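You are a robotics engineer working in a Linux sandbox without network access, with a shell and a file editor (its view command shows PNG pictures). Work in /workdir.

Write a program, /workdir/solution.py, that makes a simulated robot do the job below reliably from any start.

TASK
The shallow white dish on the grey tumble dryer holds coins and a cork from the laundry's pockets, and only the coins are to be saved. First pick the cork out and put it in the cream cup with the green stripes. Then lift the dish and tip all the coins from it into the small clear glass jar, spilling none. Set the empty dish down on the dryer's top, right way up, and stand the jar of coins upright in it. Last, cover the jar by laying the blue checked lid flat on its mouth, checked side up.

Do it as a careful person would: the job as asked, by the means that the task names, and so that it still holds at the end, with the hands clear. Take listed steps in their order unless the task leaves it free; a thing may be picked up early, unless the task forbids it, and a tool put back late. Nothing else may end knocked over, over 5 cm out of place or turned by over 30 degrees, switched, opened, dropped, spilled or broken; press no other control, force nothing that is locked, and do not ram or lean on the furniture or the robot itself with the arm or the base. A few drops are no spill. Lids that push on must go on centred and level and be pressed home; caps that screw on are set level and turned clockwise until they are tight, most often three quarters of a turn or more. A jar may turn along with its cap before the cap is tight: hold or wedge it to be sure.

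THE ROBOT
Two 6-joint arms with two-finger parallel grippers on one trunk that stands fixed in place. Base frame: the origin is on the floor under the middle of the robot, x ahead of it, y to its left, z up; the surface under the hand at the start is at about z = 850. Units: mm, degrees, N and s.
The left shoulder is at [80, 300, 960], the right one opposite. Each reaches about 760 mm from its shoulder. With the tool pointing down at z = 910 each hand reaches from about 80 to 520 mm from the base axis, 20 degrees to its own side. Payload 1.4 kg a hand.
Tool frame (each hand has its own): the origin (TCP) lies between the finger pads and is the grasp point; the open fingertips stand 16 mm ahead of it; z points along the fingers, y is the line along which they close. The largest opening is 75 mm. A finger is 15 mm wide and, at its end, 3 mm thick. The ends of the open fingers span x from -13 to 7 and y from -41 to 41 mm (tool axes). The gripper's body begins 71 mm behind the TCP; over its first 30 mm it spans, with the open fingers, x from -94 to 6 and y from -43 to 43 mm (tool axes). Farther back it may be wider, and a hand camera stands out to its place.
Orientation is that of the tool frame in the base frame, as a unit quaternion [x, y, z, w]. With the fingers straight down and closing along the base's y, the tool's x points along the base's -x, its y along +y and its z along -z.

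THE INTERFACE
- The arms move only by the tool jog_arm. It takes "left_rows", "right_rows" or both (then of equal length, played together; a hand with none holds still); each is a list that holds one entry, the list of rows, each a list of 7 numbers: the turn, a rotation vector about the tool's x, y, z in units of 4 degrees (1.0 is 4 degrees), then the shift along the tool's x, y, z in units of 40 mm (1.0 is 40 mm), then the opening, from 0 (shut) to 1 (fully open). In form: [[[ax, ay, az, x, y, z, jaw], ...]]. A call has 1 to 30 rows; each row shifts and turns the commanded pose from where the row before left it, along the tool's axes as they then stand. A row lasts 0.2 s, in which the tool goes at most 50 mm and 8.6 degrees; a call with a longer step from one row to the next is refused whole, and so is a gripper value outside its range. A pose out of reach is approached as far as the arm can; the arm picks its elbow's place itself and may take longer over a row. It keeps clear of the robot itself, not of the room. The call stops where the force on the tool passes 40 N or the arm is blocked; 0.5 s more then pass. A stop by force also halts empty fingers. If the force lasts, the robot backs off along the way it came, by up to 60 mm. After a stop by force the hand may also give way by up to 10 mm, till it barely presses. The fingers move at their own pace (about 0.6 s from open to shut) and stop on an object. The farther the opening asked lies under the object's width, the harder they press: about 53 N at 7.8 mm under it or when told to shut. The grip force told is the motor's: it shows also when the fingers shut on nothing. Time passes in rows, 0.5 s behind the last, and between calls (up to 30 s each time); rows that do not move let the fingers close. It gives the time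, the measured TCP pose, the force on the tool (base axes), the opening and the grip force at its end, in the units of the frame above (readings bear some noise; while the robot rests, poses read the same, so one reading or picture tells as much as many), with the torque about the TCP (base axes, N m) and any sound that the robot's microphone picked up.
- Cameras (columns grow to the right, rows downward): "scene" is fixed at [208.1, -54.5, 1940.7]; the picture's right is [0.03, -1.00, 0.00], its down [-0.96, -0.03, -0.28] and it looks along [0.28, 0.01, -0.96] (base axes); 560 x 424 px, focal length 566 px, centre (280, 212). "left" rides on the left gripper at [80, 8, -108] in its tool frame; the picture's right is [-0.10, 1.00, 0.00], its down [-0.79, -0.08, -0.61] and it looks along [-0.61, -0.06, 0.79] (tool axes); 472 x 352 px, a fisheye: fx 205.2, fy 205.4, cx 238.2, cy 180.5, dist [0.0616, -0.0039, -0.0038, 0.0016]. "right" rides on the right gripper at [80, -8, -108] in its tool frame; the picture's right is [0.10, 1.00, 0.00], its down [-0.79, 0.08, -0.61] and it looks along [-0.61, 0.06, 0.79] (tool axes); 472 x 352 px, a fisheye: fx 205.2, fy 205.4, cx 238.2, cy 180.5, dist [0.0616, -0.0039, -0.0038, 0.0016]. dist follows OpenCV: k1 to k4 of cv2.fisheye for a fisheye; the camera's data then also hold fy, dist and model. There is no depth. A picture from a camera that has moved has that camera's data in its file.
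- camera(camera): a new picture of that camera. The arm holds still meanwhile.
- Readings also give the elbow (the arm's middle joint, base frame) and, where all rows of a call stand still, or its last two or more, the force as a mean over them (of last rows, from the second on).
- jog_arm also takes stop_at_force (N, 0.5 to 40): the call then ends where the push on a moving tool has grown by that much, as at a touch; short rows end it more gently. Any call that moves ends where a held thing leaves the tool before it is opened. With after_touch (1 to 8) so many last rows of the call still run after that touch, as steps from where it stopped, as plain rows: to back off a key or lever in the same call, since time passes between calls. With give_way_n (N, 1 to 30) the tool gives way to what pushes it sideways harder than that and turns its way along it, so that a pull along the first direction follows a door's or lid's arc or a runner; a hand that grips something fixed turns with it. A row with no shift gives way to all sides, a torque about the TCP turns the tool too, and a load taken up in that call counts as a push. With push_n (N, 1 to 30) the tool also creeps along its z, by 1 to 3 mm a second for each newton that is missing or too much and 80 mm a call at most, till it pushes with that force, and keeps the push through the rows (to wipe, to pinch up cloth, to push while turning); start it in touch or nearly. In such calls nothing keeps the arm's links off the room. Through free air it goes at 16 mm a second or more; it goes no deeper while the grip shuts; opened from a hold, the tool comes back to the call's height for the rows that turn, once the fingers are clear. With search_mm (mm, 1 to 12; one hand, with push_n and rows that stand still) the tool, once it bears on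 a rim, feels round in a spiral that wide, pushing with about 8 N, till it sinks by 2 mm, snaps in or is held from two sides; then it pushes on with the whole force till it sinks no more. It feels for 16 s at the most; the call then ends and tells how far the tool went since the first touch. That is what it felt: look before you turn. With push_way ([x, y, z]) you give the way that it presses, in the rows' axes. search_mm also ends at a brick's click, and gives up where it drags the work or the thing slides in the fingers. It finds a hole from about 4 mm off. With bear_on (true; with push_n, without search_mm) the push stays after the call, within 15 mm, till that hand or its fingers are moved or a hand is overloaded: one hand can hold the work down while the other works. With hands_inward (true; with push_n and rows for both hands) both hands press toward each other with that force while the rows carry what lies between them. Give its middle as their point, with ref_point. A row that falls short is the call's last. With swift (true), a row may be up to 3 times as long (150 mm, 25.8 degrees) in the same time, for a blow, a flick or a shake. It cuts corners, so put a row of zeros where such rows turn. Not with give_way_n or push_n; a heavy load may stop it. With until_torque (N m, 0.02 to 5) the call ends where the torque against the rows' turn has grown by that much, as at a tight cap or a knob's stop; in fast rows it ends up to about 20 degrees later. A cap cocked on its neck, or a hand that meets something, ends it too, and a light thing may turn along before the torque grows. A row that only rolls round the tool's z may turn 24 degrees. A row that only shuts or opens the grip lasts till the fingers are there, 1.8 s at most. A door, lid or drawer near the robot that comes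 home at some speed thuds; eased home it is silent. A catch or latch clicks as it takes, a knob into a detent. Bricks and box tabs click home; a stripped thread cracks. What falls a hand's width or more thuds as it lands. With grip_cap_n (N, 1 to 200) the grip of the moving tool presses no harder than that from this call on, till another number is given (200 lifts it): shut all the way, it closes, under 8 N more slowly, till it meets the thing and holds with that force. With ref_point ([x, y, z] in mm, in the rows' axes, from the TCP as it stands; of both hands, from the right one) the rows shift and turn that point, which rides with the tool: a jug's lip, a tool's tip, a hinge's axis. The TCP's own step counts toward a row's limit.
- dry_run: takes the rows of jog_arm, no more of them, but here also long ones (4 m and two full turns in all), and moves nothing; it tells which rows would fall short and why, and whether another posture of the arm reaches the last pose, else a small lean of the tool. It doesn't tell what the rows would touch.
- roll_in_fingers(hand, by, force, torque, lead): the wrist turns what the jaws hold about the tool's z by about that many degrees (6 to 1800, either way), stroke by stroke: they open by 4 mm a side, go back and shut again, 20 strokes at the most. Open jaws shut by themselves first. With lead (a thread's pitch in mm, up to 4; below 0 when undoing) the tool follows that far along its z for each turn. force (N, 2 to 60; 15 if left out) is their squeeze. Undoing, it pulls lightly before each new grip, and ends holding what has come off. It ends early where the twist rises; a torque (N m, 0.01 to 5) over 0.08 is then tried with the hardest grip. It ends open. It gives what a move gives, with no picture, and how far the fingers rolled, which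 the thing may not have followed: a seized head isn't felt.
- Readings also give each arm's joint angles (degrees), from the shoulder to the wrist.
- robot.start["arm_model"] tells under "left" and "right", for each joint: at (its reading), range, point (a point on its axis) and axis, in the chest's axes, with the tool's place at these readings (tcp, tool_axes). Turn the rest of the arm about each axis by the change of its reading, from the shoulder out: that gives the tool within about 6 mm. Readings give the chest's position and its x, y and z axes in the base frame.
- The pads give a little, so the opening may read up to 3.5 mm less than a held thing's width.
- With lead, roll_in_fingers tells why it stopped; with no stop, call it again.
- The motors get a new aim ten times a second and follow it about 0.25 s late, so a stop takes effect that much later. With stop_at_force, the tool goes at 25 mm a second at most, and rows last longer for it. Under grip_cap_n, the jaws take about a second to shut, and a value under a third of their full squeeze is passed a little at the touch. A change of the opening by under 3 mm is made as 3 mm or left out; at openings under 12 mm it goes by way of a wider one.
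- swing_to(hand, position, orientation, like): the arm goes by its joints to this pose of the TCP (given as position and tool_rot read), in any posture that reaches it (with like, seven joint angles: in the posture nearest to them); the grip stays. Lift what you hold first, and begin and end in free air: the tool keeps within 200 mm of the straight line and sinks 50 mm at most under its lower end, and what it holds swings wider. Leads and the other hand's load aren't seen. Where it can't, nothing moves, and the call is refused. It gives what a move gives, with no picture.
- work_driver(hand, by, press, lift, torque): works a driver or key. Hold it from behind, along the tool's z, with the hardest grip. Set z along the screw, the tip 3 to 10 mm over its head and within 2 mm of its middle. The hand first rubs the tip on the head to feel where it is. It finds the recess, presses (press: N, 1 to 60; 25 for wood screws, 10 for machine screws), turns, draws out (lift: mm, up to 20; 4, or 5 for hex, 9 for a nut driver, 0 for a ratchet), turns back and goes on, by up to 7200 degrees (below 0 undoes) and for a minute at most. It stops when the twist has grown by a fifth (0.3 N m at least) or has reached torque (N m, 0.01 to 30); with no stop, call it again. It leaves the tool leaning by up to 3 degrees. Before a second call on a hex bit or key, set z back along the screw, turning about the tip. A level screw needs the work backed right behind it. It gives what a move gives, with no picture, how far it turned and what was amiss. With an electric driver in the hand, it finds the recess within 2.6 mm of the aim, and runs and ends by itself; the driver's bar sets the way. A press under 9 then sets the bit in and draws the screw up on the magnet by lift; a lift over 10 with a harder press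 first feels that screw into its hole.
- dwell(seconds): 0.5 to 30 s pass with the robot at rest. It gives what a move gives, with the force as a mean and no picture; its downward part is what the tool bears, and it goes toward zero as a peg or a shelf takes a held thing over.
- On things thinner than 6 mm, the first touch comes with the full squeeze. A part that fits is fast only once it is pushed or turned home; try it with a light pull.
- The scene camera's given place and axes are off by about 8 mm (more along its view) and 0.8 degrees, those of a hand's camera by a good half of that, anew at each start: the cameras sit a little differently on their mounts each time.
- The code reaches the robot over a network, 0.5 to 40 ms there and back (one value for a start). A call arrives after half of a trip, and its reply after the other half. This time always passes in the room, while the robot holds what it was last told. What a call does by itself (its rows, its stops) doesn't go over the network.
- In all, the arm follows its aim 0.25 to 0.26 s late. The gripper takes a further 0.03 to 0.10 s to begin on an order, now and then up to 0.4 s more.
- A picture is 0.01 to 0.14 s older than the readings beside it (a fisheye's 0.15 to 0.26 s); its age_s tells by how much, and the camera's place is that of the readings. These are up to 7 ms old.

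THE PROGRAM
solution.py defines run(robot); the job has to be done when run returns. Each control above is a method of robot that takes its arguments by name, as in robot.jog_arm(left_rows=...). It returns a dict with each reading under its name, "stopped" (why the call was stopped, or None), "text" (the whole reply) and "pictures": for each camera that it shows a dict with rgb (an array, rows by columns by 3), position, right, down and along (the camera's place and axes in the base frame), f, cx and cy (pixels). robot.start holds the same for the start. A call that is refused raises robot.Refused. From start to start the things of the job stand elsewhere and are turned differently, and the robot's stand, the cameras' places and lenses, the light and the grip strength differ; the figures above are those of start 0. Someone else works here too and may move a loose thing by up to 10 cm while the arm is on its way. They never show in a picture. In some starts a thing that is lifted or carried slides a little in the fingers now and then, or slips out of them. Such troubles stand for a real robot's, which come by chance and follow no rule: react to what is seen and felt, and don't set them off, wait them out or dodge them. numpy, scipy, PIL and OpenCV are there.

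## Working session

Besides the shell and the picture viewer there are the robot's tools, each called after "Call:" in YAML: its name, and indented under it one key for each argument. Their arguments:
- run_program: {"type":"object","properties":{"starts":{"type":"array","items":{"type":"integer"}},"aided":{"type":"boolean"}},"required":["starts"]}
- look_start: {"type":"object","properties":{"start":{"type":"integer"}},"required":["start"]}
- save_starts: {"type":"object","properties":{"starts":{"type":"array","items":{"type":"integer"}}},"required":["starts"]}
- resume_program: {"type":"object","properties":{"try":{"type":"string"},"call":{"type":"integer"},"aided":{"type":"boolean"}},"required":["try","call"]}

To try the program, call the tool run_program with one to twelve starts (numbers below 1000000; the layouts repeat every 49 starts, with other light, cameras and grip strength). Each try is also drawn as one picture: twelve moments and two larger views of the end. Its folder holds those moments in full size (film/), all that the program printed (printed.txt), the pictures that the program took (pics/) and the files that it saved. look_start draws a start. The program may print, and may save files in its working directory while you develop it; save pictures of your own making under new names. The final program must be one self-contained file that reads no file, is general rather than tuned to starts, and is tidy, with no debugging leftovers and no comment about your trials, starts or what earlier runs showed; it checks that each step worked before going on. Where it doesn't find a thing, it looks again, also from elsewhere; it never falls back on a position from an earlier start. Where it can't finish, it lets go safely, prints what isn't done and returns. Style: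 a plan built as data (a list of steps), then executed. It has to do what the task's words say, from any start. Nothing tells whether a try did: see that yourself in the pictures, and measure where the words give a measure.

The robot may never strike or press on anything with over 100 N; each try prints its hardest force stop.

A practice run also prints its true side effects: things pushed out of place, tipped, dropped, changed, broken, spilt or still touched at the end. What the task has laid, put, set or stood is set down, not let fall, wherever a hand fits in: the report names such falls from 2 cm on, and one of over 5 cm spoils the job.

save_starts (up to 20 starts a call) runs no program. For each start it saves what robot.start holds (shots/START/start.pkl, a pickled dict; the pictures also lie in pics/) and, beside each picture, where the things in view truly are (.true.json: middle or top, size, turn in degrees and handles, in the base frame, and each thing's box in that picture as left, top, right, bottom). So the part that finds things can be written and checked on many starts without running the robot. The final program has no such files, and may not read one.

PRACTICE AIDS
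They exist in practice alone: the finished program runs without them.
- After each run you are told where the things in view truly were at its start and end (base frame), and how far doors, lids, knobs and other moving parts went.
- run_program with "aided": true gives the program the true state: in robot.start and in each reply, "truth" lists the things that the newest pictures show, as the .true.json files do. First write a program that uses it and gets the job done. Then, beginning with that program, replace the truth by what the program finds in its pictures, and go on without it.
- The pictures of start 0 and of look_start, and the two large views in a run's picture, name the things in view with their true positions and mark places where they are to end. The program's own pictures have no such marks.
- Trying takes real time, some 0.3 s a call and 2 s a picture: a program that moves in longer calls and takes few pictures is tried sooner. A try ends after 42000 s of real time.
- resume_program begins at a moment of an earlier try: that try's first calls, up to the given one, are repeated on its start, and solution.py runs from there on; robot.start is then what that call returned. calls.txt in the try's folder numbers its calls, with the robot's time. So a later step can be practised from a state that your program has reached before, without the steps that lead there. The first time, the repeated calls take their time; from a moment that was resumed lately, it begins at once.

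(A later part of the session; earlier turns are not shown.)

View /workdir/runs/033_start107/film.png

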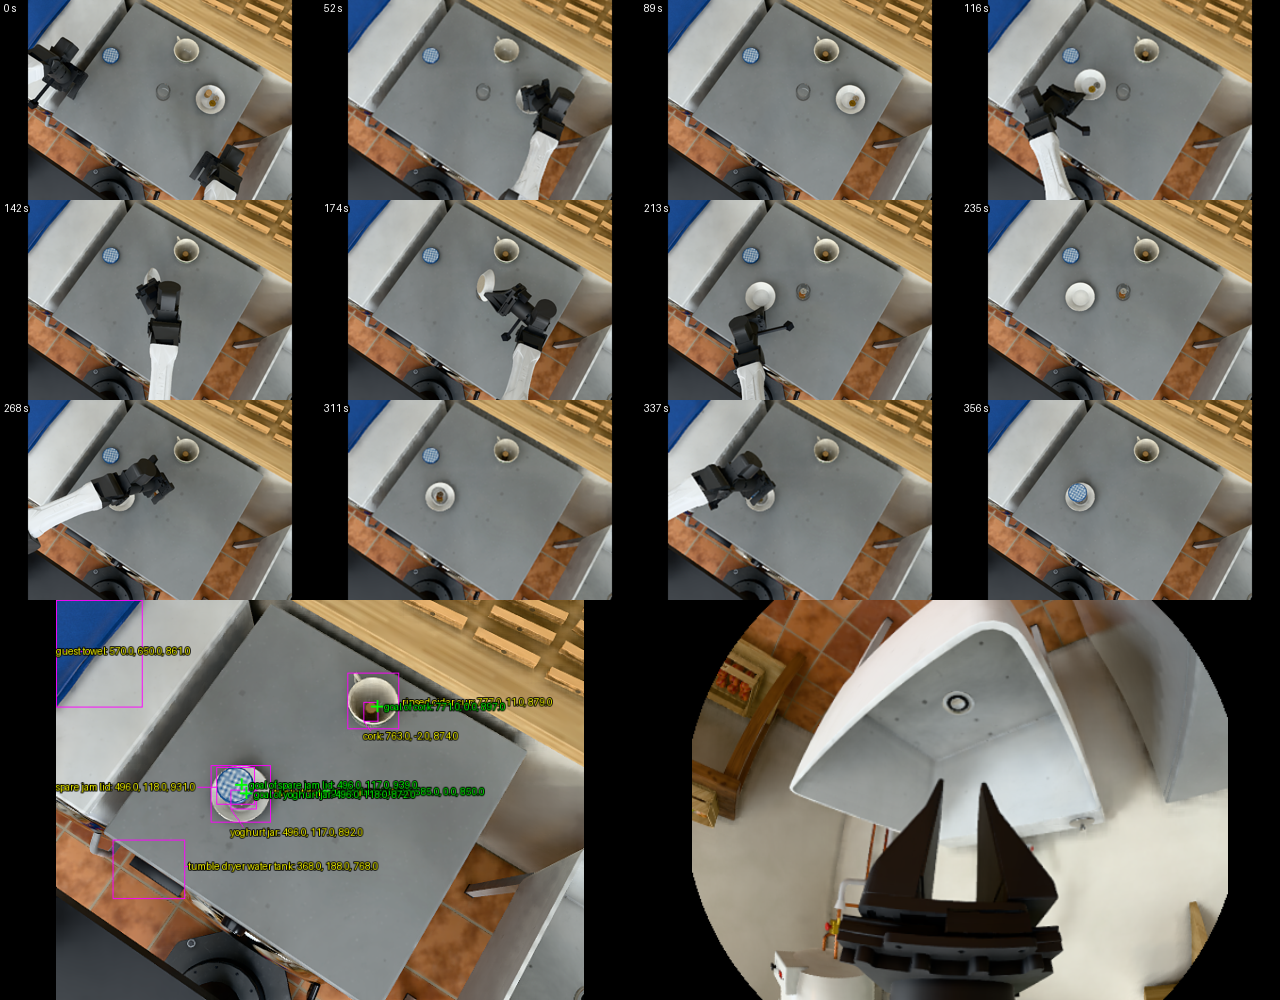

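```bash
cd /workdir && grep -n "" runs/033_start107/trace.txt | sed -n '/#17[0-9] /,/#21[0-9] /p' | cut -c1-230; sed -n '185,200p' runs/033_start107/calls.txt | cut -c1-200
```

```text
47:#170 234.1s succeeds>save_stray_coins>no_stray_coin>take_stock s:dish1.00 s:cup1.00 s:lid0.98 s:jar0.72 dish[-15  -1  -1] jar[-15  -1   0] lid[-16  -2   0]
48:#171 234.1s succeeds>no_stray_coin>take_stock s:dish1.00 s:cup1.00 s:lid0.96 s:jar0.74 dish[-15  -1  -1] jar[-15  -1   0] lid[-16  -2   0]
49:#172 234.1s succeeds>stack>survey>take_stock s:dish1.00 s:cup1.00 s:lid0.96 s:jar0.75 dish[-15  -1  -1] jar[-15  -1   0] lid[-16  -2   0]
50:#175 241.1s succeeds>stack>take>pick_up l:cup0.88 l:jar0.49 | dp [-18.8   3.9   1.6] dr [ 0.3  1.1 -1.3] w 74.9 dish[-14  -1  -1] jar[-14  -1   0] lid[-16  -2   0]
51:#176 241.1s succeeds>stack>take>pick_up>take_stock s:cup1.00 s:lid0.98 dish[-14  -1  -1] jar[-14  -1   0] lid[-16  -2   0]
52:#181 245.4s succeeds>stack>take>pick_up>home_in l:cup0.92 l:jar0.52 | dp [-19.9   1.9   0.1] dr [ 0.4  1.1 -1.1] w 74.9 dish[-15  -1  -1] jar[-14  -1  -1] lid[-16  -3   0]
53:#186 250.1s succeeds>stack>take>pick_up>home_in l:jar0.82 | dp [-20.2   2.7  -1.9] dr [ 0.4  1.1 -1. ] w 74.9 dish[-14  -1  -1] jar[-14  -1  -1] lid[-16  -3   0]
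54:#190 255.4s succeeds>stack>take>pick_up l:cup1.00 l:jar0.78 | dp [-20.    2.5  -1.1] dr [ 0.4  0.9 -0.8] w 49.9 dish[-14  -1  -1] jar[-14  -1   1]t1/2 lid[-16  -3   0]
55:  !! #191 succeeds>stack>stand>put_down>travel ['stopped in row 6 (left hand): the held thing left the tool; the commanded pose is now the measured one']
56:  !! setback #191 succeeds>stack>stand>put_down>travel: ('the jar slipped out of the fingers',)
57:Setback: the jar slipped out of the fingers.
58:#196 264.3s succeeds>stack>survey>take_stock s:dish1.00 s:cup1.00 s:lid0.96 dish[-14  -1  -1] lid[-15  -2   0]
59:#199 267.6s succeeds>stack>take>pick_up l:cup0.67 l:jar0.54 | dp [-22.    7.1   2.6] dr [ 0.4  0.8 -0.8] w 74.6 dish[-14  -1  -1] jar[-14   0   0] lid[-15  -2   0]
60:#200 267.6s succeeds>stack>take>pick_up>take_stock s:cup1.00 s:lid0.97 dish[-14  -1  -1] jar[-14   0   0] lid[-15  -2   0]
61:#205 272.1s succeeds>stack>take>pick_up>home_in l:cup0.74 l:jar0.53 | dp [-23.9   6.8   1.8] dr [ 0.8  0.7 -0.7] w 74.6 dish[-14  -1  -1] jar[-13   0   0] lid[-15  -2   0]
62:#215 280.7s succeeds>stack>take>pick_up>home_in l:cup0.46 l:jar0.72 | dp [-25.    5.6  -1.3] dr [ 0.5  0.2 -0.7] w 74.6 dish[-14  -1  -1] jar[-13   0   0] lid[-15  -3   0]
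185 250.1 s jog_arm
186 250.1 s camera
187 253.2 s jog_arm
188 254.7 s jog_arm
189 255.4 s jog_arm
190 255.5 s camera
191 258.1 s jog_arm
192 259.6 s jog_arm
193 261.1 s jog_arm
194 263.5 s jog_arm
195 264.3 s jog_arm
196 264.3 s camera
197 266.8 s jog_arm
198 267.6 s jog_arm
199 267.6 s camera
200 267.8 s camera
```

Call:
run_program:
  starts: [98,99,100,103,105,106,108,109,111,112]
  aided: true

```text
start 98: the program ran to its end; ended at 313 s after 255 calls; force stops 0; side effects: none; picture: runs/034_start98/film.png
truly, at the start (base frame, mm): cork middle [562.0, -236.0, 878.0], turned -90.0 degrees; rinsed cider cup middle [770.0, -108.0, 879.0], turned 167.0 degrees; trinket dish middle [550.0, -254.0, 862.0], turned -90.0 degrees; yoghurt jar middle [436.0, -111.0, 884.0], turned -161.0 degrees; coin middle [544.0, -268.0, 863.0], turned -170.0 degrees; coin middle [566.0, -270.0, 861.0], turned -51.0 degrees; tumble dryer top top [635.0, -150.0, 850.0], turned -90.0 degrees; spare jam lid middle [429.0, 75.0, 855.0], turned 160.0 degrees; tumble dryer power button middle [344.0, -300.0, 760.0], slid to -0.0 (shut 0.0, open 2.0); washing machine power button middle [354.0, 350.0, 760.0], slid to -0.0 (shut 0.0, open 2.0); washing machine start button middle [354.0, 245.0, 760.0], slid to -0.0 (shut 0.0, open 2.0); tumble dryer start button middle [344.0, -405.0, 760.0], slid to -0.0 (shut 0.0, open 2.0); tumble dryer program dial middle [336.0, -145.0, 776.0], turned to 0.0 degrees (shut 0.0, open 315.0); washing machine program dial middle [346.0, 505.0, 776.0], turned to 0.0 degrees (shut 0.0, open 315.0); tumble dryer water tank middle [418.0, 38.0, 768.0], slid to 0.0 (shut 0.0, open 200.0); guest towel middle [620.0, 500.0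, 861.0], its own corners [[404.0, 626.0, 853.0], [405.0, 618.0, 859.0], [402.0, 613.0, 864.0], [420.0, 620.0, 870.0]], 26% lying open
truly, at the end (base frame, mm): cork middle [793.0, -103.0, 875.0], turned -106.0 degrees; rinsed cider cup middle [770.0, -108.0, 879.0], turned 167.0 degrees; trinket dish middle [500.0, -251.0, 862.0], turned -91.0 degrees; yoghurt jar middle [501.0, -252.0, 892.0], turned 178.0 degrees; coin middle [508.0, -259.0, 863.0], turned -160.0 degrees; coin middle [492.0, -256.0, 866.0], turned -117.0 degrees; coin middle [500.0, -242.0, 865.0], turned 88.0 degrees; tumble dryer top top [635.0, -150.0, 850.0], turned -90.0 degrees; spare jam lid middle [501.0, -253.0, 931.0], turned 121.0 degrees; washing machine program dial middle [346.0, 505.0, 776.0], turned to 0.0 degrees (shut 0.0, open 315.0); tumble dryer start button middle [344.0, -405.0, 760.0], slid to -0.0 (shut 0.0, open 2.0); washing machine power button middle [354.0, 350.0, 760.0], slid to -0.0 (shut 0.0, open 2.0); washing machine soap drawer middle [437.0, 686.0, 770.0], slid to 0.0 (shut 0.0, open 200.0); tumble dryer power button middle [344.0, -300.0, 760.0], slid to -0.0 (shut 0.0, open 2.0); guest towel middle [620.0, 500.0, 861.0], its own corners [[404.0, 626.0, 853.0], [405.0, 618.0, 859.0], [402.0, 613.0, 864.0], [420.0, 620.0, 870.0]], 26% lying open; washing machine start button middle [354.0, 245.0, 760.0], slid to -0.0 (shut 0.0, open 2.0)
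truly, parts that move: tumble dryer power button slides from 0 (shut) to 2 (open) mm: -0 at the start, -0 to -0 on the way, -0 at the end; washing machine power button slides from 0 (shut) to 2 (open) mm: -0 at the start, -0 to -0 on the way, -0 at the end; washing machine start button slides from 0 (shut) to 2 (open) mm: -0 at the start, -0 to -0 on the way, -0 at the end; tumble dryer start button slides from 0 (shut) to 2 (open) mm: -0 at the start, -0 to -0 on the way, -0 at the end; tumble dryer program dial turns from 0 (shut) to 315 (open) degrees: 0 at the start, 0 to 0 on the way, 0 at the end; washing machine program dial turns from 0 (shut) to 315 (open) degrees: 0 at the start, 0 to 0 on the way, 0 at the end; tumble dryer water tank slides from 0 (shut) to 200 (open) mm: 0 at the start, 0 to 0 on the way, 0 at the end; washing machine soap drawer slides from 0 (shut) to 200 (open) mm: 0 at the start, 0 to 0 on the way, 0 at the end
All steps are done.

start 99: the program ran to its end; ended at 321 s after 266 calls; force stops 0; side effects: none; picture: runs/034_start99/film.png
truly, at the start (base frame, mm): cork middle [692.0, -152.0, 878.0], turned -90.0 degrees; rinsed cider cup middle [792.0, 71.0, 879.0], turned -134.0 degrees; trinket dish middle [680.0, -170.0, 862.0], turned -90.0 degrees; yoghurt jar middle [610.0, 66.0, 884.0], turned -80.0 degrees; coin middle [674.0, -184.0, 863.0], turned -170.0 degrees; coin middle [696.0, -186.0, 861.0], turned -51.0 degrees; tumble dryer top top [585.0, 0.0, 850.0], turned -90.0 degrees; spare jam lid middle [718.0, 240.0, 855.0], turned 116.0 degrees; tumble dryer water tank middle [368.0, 188.0, 768.0], slid to 0.0 (shut 0.0, open 200.0); tumble dryer program dial middle [286.0, 5.0, 776.0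], turned to 0.0 degrees (shut 0.0, open 315.0); guest towel middle [570.0, 650.0, 861.0], its own corners [[354.0, 776.0, 853.0], [355.0, 768.0, 859.0], [352.0, 763.0, 864.0], [370.0, 770.0, 870.0]], 26% lying open
truly, at the end (base frame, mm): cork middle [796.0, 82.0, 874.0], turned -73.0 degrees; rinsed cider cup middle [792.0, 71.0, 879.0], turned -134.0 degrees; trinket dish middle [535.0, 137.0, 862.0], turned -103.0 degrees; yoghurt jar middle [610.0, 65.0, 884.0], turned -80.0 degrees; coin middle [607.0, 74.0, 855.0], turned 159.0 degrees; coin middle [615.0, 63.0, 857.0], turned -54.0 degrees; coin middle [600.0, 77.0, 868.0], turned 78.0 degrees; tumble dryer top top [585.0, 0.0, 850.0], turned -90.0 degrees; spare jam lid middle [718.0, 240.0, 855.0], turned 116.0 degrees; guest towel middle [570.0, 650.0, 861.0], its own corners [[354.0, 776.0, 853.0], [355.0, 768.0, 859.0], [352.0, 763.0, 864.0], [370.0, 770.0, 870.0]], 26% lying open; tumble dryer start button middle [294.0, -255.0, 760.0], slid to -0.0 (shut 0.0, open 2.0); tumble dryer water tank middle [368.0, 188.0, 768.0], slid to 0.0 (shut 0.0, open 200.0)
truly, parts that move: tumble dryer water tank slides from 0 (shut) to 200 (open) mm: 0 at the start, 0 to 0 on the way, 0 at the end; tumble dryer program dial turns from 0 (shut) to 315 (open) degrees: 0 at the start, 0 to 0 on the way, 0 at the end; washing machine start button slides from 0 (shut) to 2 (open) mm: -0 at the start, -0 to -0 on the way, -0 at the end; washing machine power button slides from 0 (shut) to 2 (open) mm: -0 at the start, -0 to -0 on the way, -0 at the end; washing machine program dial turns from 0 (shut) to 315 (open) degrees: 0 at the start, 0 to 0 on the way, 0 at the end; tumble dryer start button slides from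 0 (shut) to 2 (open) mm: -0 at the start, -0 to -0 on the way, -0 at the end; tumble dryer power button slides from 0 (shut) to 2 (open) mm: -0 at the start, -0 to -0 on the way, -0 at the end
  !! setback #210 succeeds>set_dish_down>set_aside: ('there is no free spot for the dish',)
Setback: there is no free spot for the dish.
  !! setback #214 succeeds>set_dish_down>set_aside: ('there is no free spot for the dish',)
Setback: there is no free spot for the dish.
  !! setback #218 succeeds>set_dish_down>set_aside: ('there is no free spot for the dish',)
Setback: there is no free spot for the dish.
  !! setback #222 succeeds>set_dish_down>set_aside: ('there is no free spot for the dish',)
Setback: there is no free spot for the dish.
  !! setback #226 succeeds>set_dish_down>set_aside: ('there is no free spot for the dish',)
Setback: there is no free spot for the dish.
  !! setback #230 succeeds>set_dish_down>set_aside: ('there is no free spot for the dish',)
Setback: there is no free spot for the dish.
  !! setback #233 let_go>clear_hands>set_aside: ('there is no free spot for the dish',)
Setback while letting go: there is no free spot for the dish.
Not done: set the empty dish down; leave no coin on the top; stand the jar in the dish; lay the lid on the jar.

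start 100: the program ran to its end; ended at 349 s after 297 calls; force stops 0; side effects: none; picture: runs/034_start100/film.png
truly, at the start (base frame, mm): cork middle [750.0, -202.0, 878.0], turned -90.0 degrees; rinsed cider cup middle [766.0, -7.0, 879.0], turned -128.0 degrees; trinket dish middle [738.0, -220.0, 862.0], turned -90.0 degrees; yoghurt jar middle [627.0, 1.0, 884.0], turned 179.0 degrees; coin middle [732.0, -234.0, 863.0], turned -170.0 degrees; coin middle [754.0, -236.0, 861.0], turned -51.0 degrees; tumble dryer top top [635.0, -50.0, 850.0], turned -90.0 degrees; spare jam lid middle [708.0, 202.0, 855.0], turned -20.0 degrees; tumble dryer start button middle [344.0, -305.0, 760.0], slid to -0.0 (shut 0.0, open 2.0); washing machine start button middle [354.0, 345.0, 760.0], slid to -0.0 (shut 0.0, open 2.0); tumble dryer power button middle [344.0, -200.0, 760.0], slid to -0.0 (shut 0.0, open 2.0); washing machine power button middle [354.0, 450.0, 760.0], slid to -0.0 (shut 0.0, open 2.0); tumble dryer water tank middle [418.0, 138.0, 768.0], slid to 0.0 (shut 0.0, open 200.0); tumble dryer program dial middle [336.0, -45.0, 776.0], turned to 0.0 degrees (shut 0.0, open 315.0); washing machine program dial middle [346.0, 605.0, 776.0], turned to 0.0 degrees (shut 0.0, open 315.0); guest towel middle [620.0, 600.0, 861.0], its own corners [[404.0, 726.0, 853.0], [405.0, 718.0, 859.0], [402.0, 713.0, 864.0], [420.0, 720.0, 870.0]], 26% lying open
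truly, at the end (base frame, mm): cork middle [782.0, 11.0, 874.0], turned -74.0 degrees; rinsed cider cup middle [766.0, -7.0, 879.0], turned -128.0 degrees; trinket dish middle [526.0, 122.0, 862.0], turned -57.0 degrees; yoghurt jar middle [530.0, 122.0, 892.0], turned -178.0 degrees; coin middle [533.0, 131.0, 863.0], turned 157.0 degrees; coin middle [539.0, 115.0, 866.0], turned -10.0 degrees; coin middle [520.0, 119.0, 865.0], turned -31.0 degrees; tumble dryer top top [635.0, -50.0, 850.0], turned -90.0 degrees; spare jam lid middle [530.0, 121.0, 931.0], turned -32.0 degrees; tumble dryer start button middle [344.0, -305.0, 760.0], slid to -0.0 (shut 0.0, open 2.0); guest towel middle [620.0, 600.0, 861.0], its own corners [[404.0, 726.0, 853.0], [405.0, 718.0, 859.0], [402.0, 713.0, 864.0], [420.0, 720.0, 870.0]], 26% lying open
truly, parts that move: tumble dryer start button slides from 0 (shut) to 2 (open) mm: -0 at the start, -0 to -0 on the way, -0 at the end; washing machine start button slides from 0 (shut) to 2 (open) mm: -0 at the start, -0 to -0 on the way, -0 at the end; tumble dryer power button slides from 0 (shut) to 2 (open) mm: -0 at the start, -0 to -0 on the way, -0 at the end; washing machine power button slides from 0 (shut) to 2 (open) mm: -0 at the start, -0 to -0 on the way, -0 at the end; tumble dryer water tank slides from 0 (shut) to 200 (open) mm: 0 at the start, 0 to 0 on the way, 0 at the end; tumble dryer program dial turns from 0 (shut) to 315 (open) degrees: 0 at the start, 0 to 0 on the way, 0 at the end; washing machine program dial turns from 0 (shut) to 315 (open) degrees: 0 at the start, 0 to 0 on the way, 0 at the end; washing machine soap drawer slides from 0 (shut) to 200 (open) mm: 0 at the start, 0 to 0 on the way, 0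 at the end
All steps are done.

start 103: the program ran to its end; ended at 346 s after 296 calls; force stops 0; side effects: none; picture: runs/034_start103/film.png
truly, at the start (base frame, mm): cork middle [703.0, -152.0, 878.0], turned -90.0 degrees; rinsed cider cup middle [782.0, -4.0, 879.0], turned 37.0 degrees; trinket dish middle [691.0, -170.0, 862.0], turned -90.0 degrees; yoghurt jar middle [618.0, 53.0, 884.0], turned 92.0 degrees; coin middle [685.0, -184.0, 863.0], turned -170.0 degrees; coin middle [707.0, -186.0, 861.0], turned -51.0 degrees; tumble dryer top top [585.0, 0.0, 850.0], turned -90.0 degrees; spare jam lid middle [686.0, 231.0, 855.0], turned -133.0 degrees; tumble dryer water tank middle [368.0, 188.0, 768.0], slid to 0.0 (shut 0.0, open 200.0); washing machine start button middle [304.0, 395.0, 760.0], slid to -0.0 (shut 0.0, open 2.0); washing machine power button middle [304.0, 500.0, 760.0], slid to -0.0 (shut 0.0, open 2.0); tumble dryer program dial middle [286.0, 5.0, 776.0], turned to 0.0 degrees (shut 0.0, open 315.0); washing machine program dial middle [296.0, 655.0, 776.0], turned to 0.0 degrees (shut 0.0, open 315.0); guest towel middle [570.0, 650.0, 861.0], its own corners [[354.0, 776.0, 853.0], [355.0, 768.0, 859.0], [352.0, 763.0, 864.0], [370.0, 770.0, 870.0]], 26% lying open
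truly, at the end (base frame, mm): cork middle [766.0, -13.0, 874.0], turned -100.0 degrees; rinsed cider cup middle [783.0, -4.0, 879.0], turned 37.0 degrees; trinket dish middle [497.0, 147.0, 862.0], turned -53.0 degrees; yoghurt jar middle [497.0, 147.0, 892.0], turned 92.0 degrees; coin middle [501.0, 154.0, 863.0], turned -33.0 degrees; coin middle [499.0, 138.0, 867.0], turned -6.0 degrees; coin middle [493.0, 143.0, 865.0], turned 3.0 degrees; tumble dryer top top [585.0, 0.0, 850.0], turned -90.0 degrees; spare jam lid middle [497.0, 147.0, 931.0], turned -146.0 degrees; guest towel middle [570.0, 650.0, 861.0], its own corners [[354.0, 776.0, 853.0], [355.0, 768.0, 859.0], [352.0, 763.0, 864.0], [370.0, 770.0, 870.0]], 26% lying open; tumble dryer water tank middle [368.0, 188.0, 768.0], slid to 0.0 (shut 0.0, open 200.0)
truly, parts that move: tumble dryer water tank slides from 0 (shut) to 200 (open) mm: 0 at the start, 0 to 0 on the way, 0 at the end; washing machine start button slides from 0 (shut) to 2 (open) mm: -0 at the start, -0 to -0 on the way, -0 at the end; washing machine power button slides from 0 (shut) to 2 (open) mm: -0 at the start, -0 to -0 on the way, -0 at the end; tumble dryer program dial turns from 0 (shut) to 315 (open) degrees: 0 at the start, 0 to 0 on the way, 0 at the end; washing machine program dial turns from 0 (shut) to 315 (open) degrees: 0 at the start, 0 to 0 on the way, 0 at the end; tumble dryer start button slides from 0 (shut) to 2 (open) mm: -0 at the start, -0 to -0 on the way, -0 at the end; tumble dryer power button slides from 0 (shut) to 2 (open) mm: -0 at the start, -0 to -0 on the way, -0 at the end
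  !! setback #198 succeeds>stack>take>pick_up: ('the jar is not where it was',)
Setback: the jar is not where it was.
All steps are done.

start 105: the program ran to its end; ended at 306 s after 263 calls; force stops 0; side effects: none; picture: runs/034_start105/film.png
truly, at the start (base frame, mm): cork middle [583.0, -102.0, 878.0], turned -90.0 degrees; rinsed cider cup middle [753.0, -10.0, 879.0], turned -28.0 degrees; trinket dish middle [571.0, -120.0, 862.0], turned -90.0 degrees; yoghurt jar middle [438.0, 74.0, 884.0], turned -158.0 degrees; coin middle [565.0, -134.0, 863.0], turned -170.0 degrees; coin middle [587.0, -136.0, 861.0], turned -51.0 degrees; tumble dryer top top [585.0, 50.0, 850.0], turned -90.0 degrees; spare jam lid middle [491.0, 264.0, 855.0], turned 68.0 degrees; tumble dryer water tank middle [368.0, 238.0, 768.0], slid to 0.0 (shut 0.0, open 200.0); washing machine start button middle [304.0, 445.0, 760.0], slid to -0.0 (shut 0.0, open 2.0); tumble dryer power button middle [294.0, -100.0, 760.0], slid to -0.0 (shut 0.0, open 2.0); tumble dryer program dial middle [286.0, 55.0, 776.0], turned to 0.0 degrees (shut 0.0, open 315.0); washing machine power button middle [304.0, 550.0, 760.0], slid to -0.0 (shut 0.0, open 2.0); guest towel middle [570.0, 700.0, 861.0], its own corners [[354.0, 826.0, 853.0], [355.0, 818.0, 859.0], [352.0, 813.0, 864.0], [370.0, 820.0, 870.0]], 26% lying open
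truly, at the end (base frame, mm): cork middle [736.0, -2.0, 874.0], turned -72.0 degrees; rinsed cider cup middle [753.0, -10.0, 879.0], turned -28.0 degrees; trinket dish middle [393.0, -80.0, 862.0], turned -56.0 degrees; yoghurt jar middle [394.0, -81.0, 892.0], turned -175.0 degrees; coin middle [404.0, -80.0, 863.0], turned 69.0 degrees; coin middle [394.0, -88.0, 865.0], turned 132.0 degrees; coin middle [389.0, -67.0, 873.0], turned -153.0 degrees; tumble dryer top top [585.0, 50.0, 850.0], turned -90.0 degrees; spare jam lid middle [394.0, -79.0, 931.0], turned 25.0 degrees; tumble dryer water tank middle [368.0, 238.0, 768.0], slid to 0.0 (shut 0.0, open 200.0)
truly, parts that move: tumble dryer water tank slides from 0 (shut) to 200 (open) mm: 0 at the start, 0 to 0 on the way, 0 at the end; washing machine start button slides from 0 (shut) to 2 (open) mm: -0 at the start, -0 to -0 on the way, -0 at the end; tumble dryer power button slides from 0 (shut) to 2 (open) mm: -0 at the start, -0 to -0 on the way, -0 at the end; tumble dryer program dial turns from 0 (shut) to 315 (open) degrees: 0 at the start, 0 to 0 on the way, 0 at the end; washing machine power button slides from 0 (shut) to 2 (open) mm: -0 at the start, -0 to -0 on the way, -0 at the end; tumble dryer start button slides from 0 (shut) to 2 (open) mm: -0 at the start, -0 to -0 on the way, -0 at the end; washing machine program dial turns from 0 (shut) to 315 (open) degrees: 0 at the start, 0 to 0 on the way, 0 at the end; washing machine soap drawer slides from 0 (shut) to 200 (open) mm: 0 at the start, 0 to 0 on the way, 0 at the end
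All steps are done.

start 106: the program ran to its end; ended at 278 s after 257 calls; force stops 0; side effects: none; picture: runs/034_start106/film.png
truly, at the start (base frame, mm): cork middle [562.0, -147.0, 878.0], turned -90.0 degrees; rinsed cider cup middle [710.0, -28.0, 879.0], turned 105.0 degrees; trinket dish middle [550.0, -165.0, 862.0], turned -90.0 degrees; yoghurt jar middle [485.0, -31.0, 884.0], turned 165.0 degrees; coin middle [544.0, -179.0, 863.0], turned -170.0 degrees; coin middle [566.0, -181.0, 861.0], turned -51.0 degrees; tumble dryer top top [635.0, -50.0, 850.0], turned -90.0 degrees; spare jam lid middle [607.0, 137.0, 855.0], turned 43.0 degrees; tumble dryer start button middle [344.0, -305.0, 760.0], slid to -0.0 (shut 0.0, open 2.0); washing machine start button middle [354.0, 345.0, 760.0], slid to -0.0 (shut 0.0, open 2.0); tumble dryer power button middle [344.0, -200.0, 760.0], slid to -0.0 (shut 0.0, open 2.0); tumble dryer water tank middle [418.0, 138.0, 768.0], slid to 0.0 (shut 0.0, open 200.0); washing machine power button middle [354.0, 450.0, 760.0], slid to -0.0 (shut 0.0, open 2.0); tumble dryer program dial middle [336.0, -45.0, 776.0], turned to 0.0 degrees (shut 0.0, open 315.0); washing machine program dial middle [346.0, 605.0, 776.0], turned to 0.0 degrees (shut 0.0, open 315.0); guest towel middle [620.0, 600.0, 861.0], its own corners [[404.0, 726.0, 853.0], [405.0, 718.0, 859.0], [402.0, 713.0, 864.0], [420.0, 720.0, 870.0]], 26% lying open
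truly, at the end (base frame, mm): cork middle [710.0, -53.0, 876.0], turned -136.0 degrees; rinsed cider cup middle [710.0, -28.0, 879.0], turned 105.0 degrees; trinket dish middle [443.0, 117.0, 862.0], turned -58.0 degrees; yoghurt jar middle [444.0, 118.0, 892.0], turned 177.0 degrees; coin middle [437.0, 124.0, 863.0], turned 136.0 degrees; coin middle [451.0, 126.0, 866.0], turned -34.0 degrees; coin middle [436.0, 110.0, 865.0], turned -88.0 degrees; tumble dryer top top [635.0, -50.0, 850.0], turned -90.0 degrees; spare jam lid middle [443.0, 117.0, 931.0], turned 35.0 degrees; tumble dryer start button middle [344.0, -305.0, 760.0], slid to -0.0 (shut 0.0, open 2.0); guest towel middle [620.0, 600.0, 861.0], its own corners [[404.0, 726.0, 853.0], [405.0, 718.0, 859.0], [402.0, 713.0, 864.0], [420.0, 720.0, 870.0]], 26% lying open; tumble dryer power button middle [344.0, -200.0, 760.0], slid to -0.0 (shut 0.0, open 2.0); tumble dryer water tank middle [418.0, 138.0, 768.0], slid to 0.0 (shut 0.0, open 200.0)
truly, parts that move: tumble dryer start button slides from 0 (shut) to 2 (open) mm: -0 at the start, -0 to -0 on the way, -0 at the end; washing machine start button slides from 0 (shut) to 2 (open) mm: -0 at the start, -0 to -0 on the way, -0 at the end; tumble dryer power button slides from 0 (shut) to 2 (open) mm: -0 at the start, -0 to -0 on the way, -0 at the end; tumble dryer water tank slides from 0 (shut) to 200 (open) mm: 0 at the start, 0 to 0 on the way, 0 at the end; washing machine power button slides from 0 (shut) to 2 (open) mm: -0 at the start, -0 to -0 on the way, -0 at the end; tumble dryer program dial turns from 0 (shut) to 315 (open) degrees: 0 at the start, 0 to 0 on the way, 0 at the end; washing machine program dial turns from 0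 (shut) to 315 (open) degrees: 0 at the start, 0 to 0 on the way, 0 at the end; washing machine soap drawer slides from 0 (shut) to 200 (open) mm: 0 at the start, 0 to 0 on the way, 0 at the end
All steps are done.

start 108: the program ran to its end; ended at 305 s after 275 calls; force stops 0; side effects: none; picture: runs/034_start108/film.png
truly, at the start (base frame, mm): cork middle [562.0, -143.0, 878.0], turned -90.0 degrees; rinsed cider cup middle [725.0, 118.0, 879.0], turned 57.0 degrees; trinket dish middle [550.0, -161.0, 862.0], turned -90.0 degrees; yoghurt jar middle [446.0, -38.0, 884.0], turned -68.0 degrees; coin middle [544.0, -175.0, 863.0], turned -170.0 degrees; coin middle [566.0, -177.0, 861.0], turned -51.0 degrees; tumble dryer top top [635.0, -50.0, 850.0], turned -90.0 degrees; spare jam lid middle [424.0, 100.0, 855.0], turned -176.0 degrees; tumble dryer start button middle [344.0, -305.0, 760.0], slid to -0.0 (shut 0.0, open 2.0); washing machine start button middle [354.0, 345.0, 760.0], slid to -0.0 (shut 0.0, open 2.0); tumble dryer power button middle [344.0, -200.0, 760.0], slid to -0.0 (shut 0.0, open 2.0); tumble dryer water tank middle [418.0, 138.0, 768.0], slid to 0.0 (shut 0.0, open 200.0); washing machine power button middle [354.0, 450.0, 760.0], slid to -0.0 (shut 0.0, open 2.0); tumble dryer program dial middle [336.0, -45.0, 776.0], turned to 0.0 degrees (shut 0.0, open 315.0); washing machine program dial middle [346.0, 605.0, 776.0], turned to 0.0 degrees (shut 0.0, open 315.0); guest towel middle [620.0, 600.0, 861.0], its own corners [[404.0, 726.0, 853.0], [405.0, 718.0, 859.0], [402.0, 713.0, 864.0], [420.0, 720.0, 870.0]], 26% lying open
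truly, at the end (base frame, mm): cork middle [735.0, 105.0, 877.0], turned -45.0 degrees; rinsed cider cup middle [725.0, 118.0, 879.0], turned 57.0 degrees; trinket dish middle [496.0, -184.0, 862.0], turned -91.0 degrees; yoghurt jar middle [494.0, -184.0, 892.0], turned -94.0 degrees; tumble dryer top top [635.0, -50.0, 850.0], turned -90.0 degrees; spare jam lid middle [495.0, -185.0, 931.0], turned 151.0 degrees; tumble dryer start button middle [344.0, -305.0, 760.0], slid to -0.0 (shut 0.0, open 2.0); guest towel middle [620.0, 600.0, 861.0], its own corners [[404.0, 726.0, 853.0], [405.0, 718.0, 859.0], [402.0, 713.0, 864.0], [420.0, 720.0, 870.0]], 26% lying open
truly, parts that move: tumble dryer start button slides from 0 (shut) to 2 (open) mm: -0 at the start, -0 to -0 on the way, -0 at the end; washing machine start button slides from 0 (shut) to 2 (open) mm: -0 at the start, -0 to -0 on the way, -0 at the end; tumble dryer power button slides from 0 (shut) to 2 (open) mm: -0 at the start, -0 to -0 on the way, -0 at the end; tumble dryer water tank slides from 0 (shut) to 200 (open) mm: 0 at the start, 0 to 0 on the way, 0 at the end; washing machine power button slides from 0 (shut) to 2 (open) mm: -0 at the start, -0 to -0 on the way, -0 at the end; tumble dryer program dial turns from 0 (shut) to 315 (open) degrees: 0 at the start, 0 to 0 on the way, 0 at the end; washing machine program dial turns from 0 (shut) to 315 (open) degrees: 0 at the start, 0 to 0 on the way, 0 at the end; washing machine soap drawer slides from 0 (shut) to 200 (open) mm: 0 at the start, 0 to 0 on the way, 0 at the end
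All steps are done.

start 109: the program ran to its end; ended at 285 s after 252 calls; force stops 0; side effects: none; picture: runs/034_start109/film.png
truly, at the start (base frame, mm): cork middle [484.0, -152.0, 878.0], turned -90.0 degrees; rinsed cider cup middle [545.0, 64.0, 879.0], turned 95.0 degrees; trinket dish middle [472.0, -170.0, 862.0], turned -90.0 degrees; yoghurt jar middle [412.0, 40.0, 884.0], turned -97.0 degrees; coin middle [466.0, -184.0, 863.0], turned -170.0 degrees; coin middle [488.0, -186.0, 861.0], turned -51.0 degrees; tumble dryer top top [635.0, 0.0, 850.0], turned -90.0 degrees; spare jam lid middle [473.0, 203.0, 855.0], turned 160.0 degrees; tumble dryer start button middle [344.0, -255.0, 760.0], slid to -0.0 (shut 0.0, open 2.0); tumble dryer water tank middle [418.0, 188.0, 768.0], slid to 0.0 (shut 0.0, open 200.0); washing machine start button middle [354.0, 395.0, 760.0], slid to -0.0 (shut 0.0, open 2.0); tumble dryer power button middle [344.0, -150.0, 760.0], slid to -0.0 (shut 0.0, open 2.0); washing machine power button middle [354.0, 500.0, 760.0], slid to -0.0 (shut 0.0, open 2.0); tumble dryer program dial middle [336.0, 5.0, 776.0], turned to 0.0 degrees (shut 0.0, open 315.0); washing machine program dial middle [346.0, 655.0, 776.0], turned to 0.0 degrees (shut 0.0, open 315.0); guest towel middle [620.0, 650.0, 861.0], its own corners [[404.0, 776.0, 853.0], [405.0, 768.0, 859.0], [402.0, 763.0, 864.0], [420.0, 770.0, 870.0]], 26% lying open
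truly, at the end (base frame, mm): cork middle [545.0, 50.0, 874.0], turned -115.0 degrees; rinsed cider cup middle [545.0, 64.0, 879.0], turned 95.0 degrees; trinket dish middle [451.0, -125.0, 862.0], turned -66.0 degrees; yoghurt jar middle [451.0, -127.0, 892.0], turned -116.0 degrees; coin middle [445.0, -127.0, 863.0], turned -142.0 degrees; coin middle [461.0, -124.0, 866.0], turned -115.0 degrees; coin middle [445.0, -128.0, 865.0], turned -112.0 degrees; tumble dryer top top [635.0, 0.0, 850.0], turned -90.0 degrees; spare jam lid middle [450.0, -126.0, 931.0], turned 128.0 degrees; tumble dryer start button middle [344.0, -255.0, 760.0], slid to -0.0 (shut 0.0, open 2.0); guest towel middle [620.0, 650.0, 861.0], its own corners [[404.0, 776.0, 853.0], [405.0, 768.0, 859.0], [402.0, 763.0, 864.0], [420.0, 770.0, 870.0]], 26% lying open; tumble dryer water tank middle [418.0, 188.0, 768.0], slid to 0.0 (shut 0.0, open 200.0)
truly, parts that move: tumble dryer start button slides from 0 (shut) to 2 (open) mm: -0 at the start, -0 to -0 on the way, -0 at the end; tumble dryer water tank slides from 0 (shut) to 200 (open) mm: 0 at the start, 0 to 0 on the way, 0 at the end; washing machine start button slides from 0 (shut) to 2 (open) mm: -0 at the start, -0 to -0 on the way, -0 at the end; tumble dryer power button slides from 0 (shut) to 2 (open) mm: -0 at the start, -0 to -0 on the way, -0 at the end; washing machine power button slides from 0 (shut) to 2 (open) mm: -0 at the start, -0 to -0 on the way, -0 at the end; tumble dryer program dial turns from 0 (shut) to 315 (open) degrees: 0 at the start, 0 to 0 on the way, 0 at the end; washing machine program dial turns from 0 (shut) to 315 (open) degrees: 0 at the start, 0 to 0 on the way, 0 at the end; washing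 machine soap drawer slides from 0 (shut) to 200 (open) mm: 0 at the start, 0 to 0 on the way, 0 at the end
All steps are done.

start 111: the program ran to its end; ended at 283 s after 254 calls; force stops 0; side effects: none; picture: runs/034_start111/film.png
truly, at the start (base frame, mm): cork middle [471.0, -202.0, 878.0], turned -90.0 degrees; rinsed cider cup middle [712.0, -103.0, 879.0], turned -173.0 degrees; trinket dish middle [459.0, -220.0, 862.0], turned -90.0 degrees; yoghurt jar middle [436.0, -106.0, 884.0], turned -176.0 degrees; coin middle [453.0, -234.0, 863.0], turned -170.0 degrees; coin middle [475.0, -236.0, 861.0], turned -51.0 degrees; tumble dryer top top [635.0, -50.0, 850.0], turned -90.0 degrees; spare jam lid middle [503.0, 124.0, 855.0], turned -152.0 degrees; tumble dryer start button middle [344.0, -305.0, 760.0], slid to -0.0 (shut 0.0, open 2.0); washing machine start button middle [354.0, 345.0, 760.0], slid to -0.0 (shut 0.0, open 2.0); tumble dryer power button middle [344.0, -200.0, 760.0], slid to -0.0 (shut 0.0, open 2.0); tumble dryer water tank middle [418.0, 138.0, 768.0], slid to 0.0 (shut 0.0, open 200.0); washing machine power button middle [354.0, 450.0, 760.0], slid to -0.0 (shut 0.0, open 2.0); tumble dryer program dial middle [336.0, -45.0, 776.0], turned to 0.0 degrees (shut 0.0, open 315.0); washing machine program dial middle [346.0, 605.0, 776.0], turned to 0.0 degrees (shut 0.0, open 315.0); guest towel middle [620.0, 600.0, 861.0], its own corners [[404.0, 726.0, 853.0], [405.0, 718.0, 859.0], [402.0, 713.0, 864.0], [420.0, 720.0, 870.0]], 26% lying open
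truly, at the end (base frame, mm): cork middle [731.0, -101.0, 874.0], turned -126.0 degrees; rinsed cider cup middle [712.0, -103.0, 879.0], turned -173.0 degrees; trinket dish middle [499.0, -252.0, 862.0], turned -74.0 degrees; yoghurt jar middle [501.0, -253.0, 892.0], turned 162.0 degrees; coin middle [505.0, -245.0, 863.0], turned -180.0 degrees; coin middle [491.0, -258.0, 866.0], turned -116.0 degrees; coin middle [498.0, -244.0, 865.0], turned -160.0 degrees; tumble dryer top top [635.0, -50.0, 850.0], turned -90.0 degrees; spare jam lid middle [499.0, -254.0, 931.0], turned 170.0 degrees; washing machine program dial middle [346.0, 605.0, 776.0], turned to 0.0 degrees (shut 0.0, open 315.0); washing machine power button middle [354.0, 450.0, 760.0], slid to -0.0 (shut 0.0, open 2.0); washing machine start button middle [354.0, 345.0, 760.0], slid to -0.0 (shut 0.0, open 2.0); tumble dryer start button middle [344.0, -305.0, 760.0], slid to -0.0 (shut 0.0, open 2.0); guest towel middle [620.0, 600.0, 861.0], its own corners [[404.0, 726.0, 853.0], [405.0, 718.0, 859.0], [402.0, 713.0, 864.0], [420.0, 720.0, 870.0]], 26% lying open; washing machine soap drawer middle [437.0, 786.0, 770.0], slid to 0.0 (shut 0.0, open 200.0)
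truly, parts that move: tumble dryer start button slides from 0 (shut) to 2 (open) mm: -0 at the start, -0 to -0 on the way, -0 at the end; washing machine start button slides from 0 (shut) to 2 (open) mm: -0 at the start, -0 to -0 on the way, -0 at the end; tumble dryer power button slides from 0 (shut) to 2 (open) mm: -0 at the start, -0 to -0 on the way, -0 at the end; tumble dryer water tank slides from 0 (shut) to 200 (open) mm: 0 at the start, 0 to 0 on the way, 0 at the end; washing machine power button slides from 0 (shut) to 2 (open) mm: -0 at the start, -0 to -0 on the way, -0 at the end; tumble dryer program dial turns from 0 (shut) to 315 (open) degrees: 0 at the start, 0 to 0 on the way, 0 at the end; washing machine program dial turns from 0 (shut) to 315 (open) degrees: 0 at the start, 0 to 0 on the way, 0 at the end; washing machine soap drawer slides from 0 (shut) to 200 (open) mm: 0 at the start, 0 to 0 on the way, 0 at the end
All steps are done.

start 112: the program ran to its end; ended at 285 s after 251 calls; force stops 0; side effects: none; picture: runs/034_start112/film.png
truly, at the start (base frame, mm): cork middle [465.0, -202.0, 878.0], turned -90.0 degrees; rinsed cider cup middle [681.0, -24.0, 879.0], turned -172.0 degrees; trinket dish middle [453.0, -220.0, 862.0], turned -90.0 degrees; yoghurt jar middle [434.0, -11.0, 884.0], turned -139.0 degrees; coin middle [447.0, -234.0, 863.0], turned -170.0 degrees; coin middle [469.0, -236.0, 861.0], turned -51.0 degrees; tumble dryer top top [635.0, -50.0, 850.0], turned -90.0 degrees; spare jam lid middle [527.0, 184.0, 855.0], turned 140.0 degrees; tumble dryer start button middle [344.0, -305.0, 760.0], slid to -0.0 (shut 0.0, open 2.0); washing machine start button middle [354.0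, 345.0, 760.0], slid to -0.0 (shut 0.0, open 2.0); tumble dryer power button middle [344.0, -200.0, 760.0], slid to -0.0 (shut 0.0, open 2.0); tumble dryer water tank middle [418.0, 138.0, 768.0], slid to 0.0 (shut 0.0, open 200.0); washing machine power button middle [354.0, 450.0, 760.0], slid to -0.0 (shut 0.0, open 2.0); tumble dryer program dial middle [336.0, -45.0, 776.0], turned to 0.0 degrees (shut 0.0, open 315.0); washing machine program dial middle [346.0, 605.0, 776.0], turned to 0.0 degrees (shut 0.0, open 315.0); guest towel middle [620.0, 600.0, 861.0], its own corners [[404.0, 726.0, 853.0], [405.0, 718.0, 859.0], [402.0, 713.0, 864.0], [420.0, 720.0, 870.0]], 26% lying open
truly, at the end (base frame, mm): cork middle [701.0, -19.0, 874.0], turned -124.0 degrees; rinsed cider cup middle [681.0, -24.0, 879.0], turned -172.0 degrees; trinket dish middle [570.0, -183.0, 862.0], turned -99.0 degrees; yoghurt jar middle [571.0, -183.0, 892.0], turned -164.0 degrees; coin middle [561.0, -181.0, 863.0], turned 52.0 degrees; coin middle [581.0, -184.0, 866.0], turned -123.0 degrees; coin middle [569.0, -182.0, 866.0], turned -9.0 degrees; tumble dryer top top [635.0, -50.0, 850.0], turned -90.0 degrees; spare jam lid middle [571.0, -186.0, 931.0], turned 106.0 degrees; tumble dryer start button middle [344.0, -305.0, 760.0], slid to -0.0 (shut 0.0, open 2.0); guest towel middle [620.0, 600.0, 861.0], its own corners [[404.0, 726.0, 853.0], [405.0, 718.0, 859.0], [402.0, 713.0, 864.0], [420.0, 720.0, 870.0]], 26% lying open; tumble dryer water tank middle [418.0, 138.0, 768.0], slid to 0.0 (shut 0.0, open 200.0)
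truly, parts that move: tumble dryer start button slides from 0 (shut) to 2 (open) mm: -0 at the start, -0 to -0 on the way, -0 at the end; washing machine start button slides from 0 (shut) to 2 (open) mm: -0 at the start, -0 to -0 on the way, -0 at the end; tumble dryer power button slides from 0 (shut) to 2 (open) mm: -0 at the start, -0 to -0 on the way, -0 at the end; tumble dryer water tank slides from 0 (shut) to 200 (open) mm: 0 at the start, 0 to 0 on the way, 0 at the end; washing machine power button slides from 0 (shut) to 2 (open) mm: -0 at the start, -0 to -0 on the way, -0 at the end; tumble dryer program dial turns from 0 (shut) to 315 (open) degrees: 0 at the start, 0 to 0 on the way, 0 at the end; washing machine program dial turns from 0 (shut) to 315 (open) degrees: 0 at the start, 0 to 0 on the way, 0 at the end; washing machine soap drawer slides from 0 (shut) to 200 (open) mm: 0 at the start, 0 to 0 on the way, 0 at the end
All steps are done.
```

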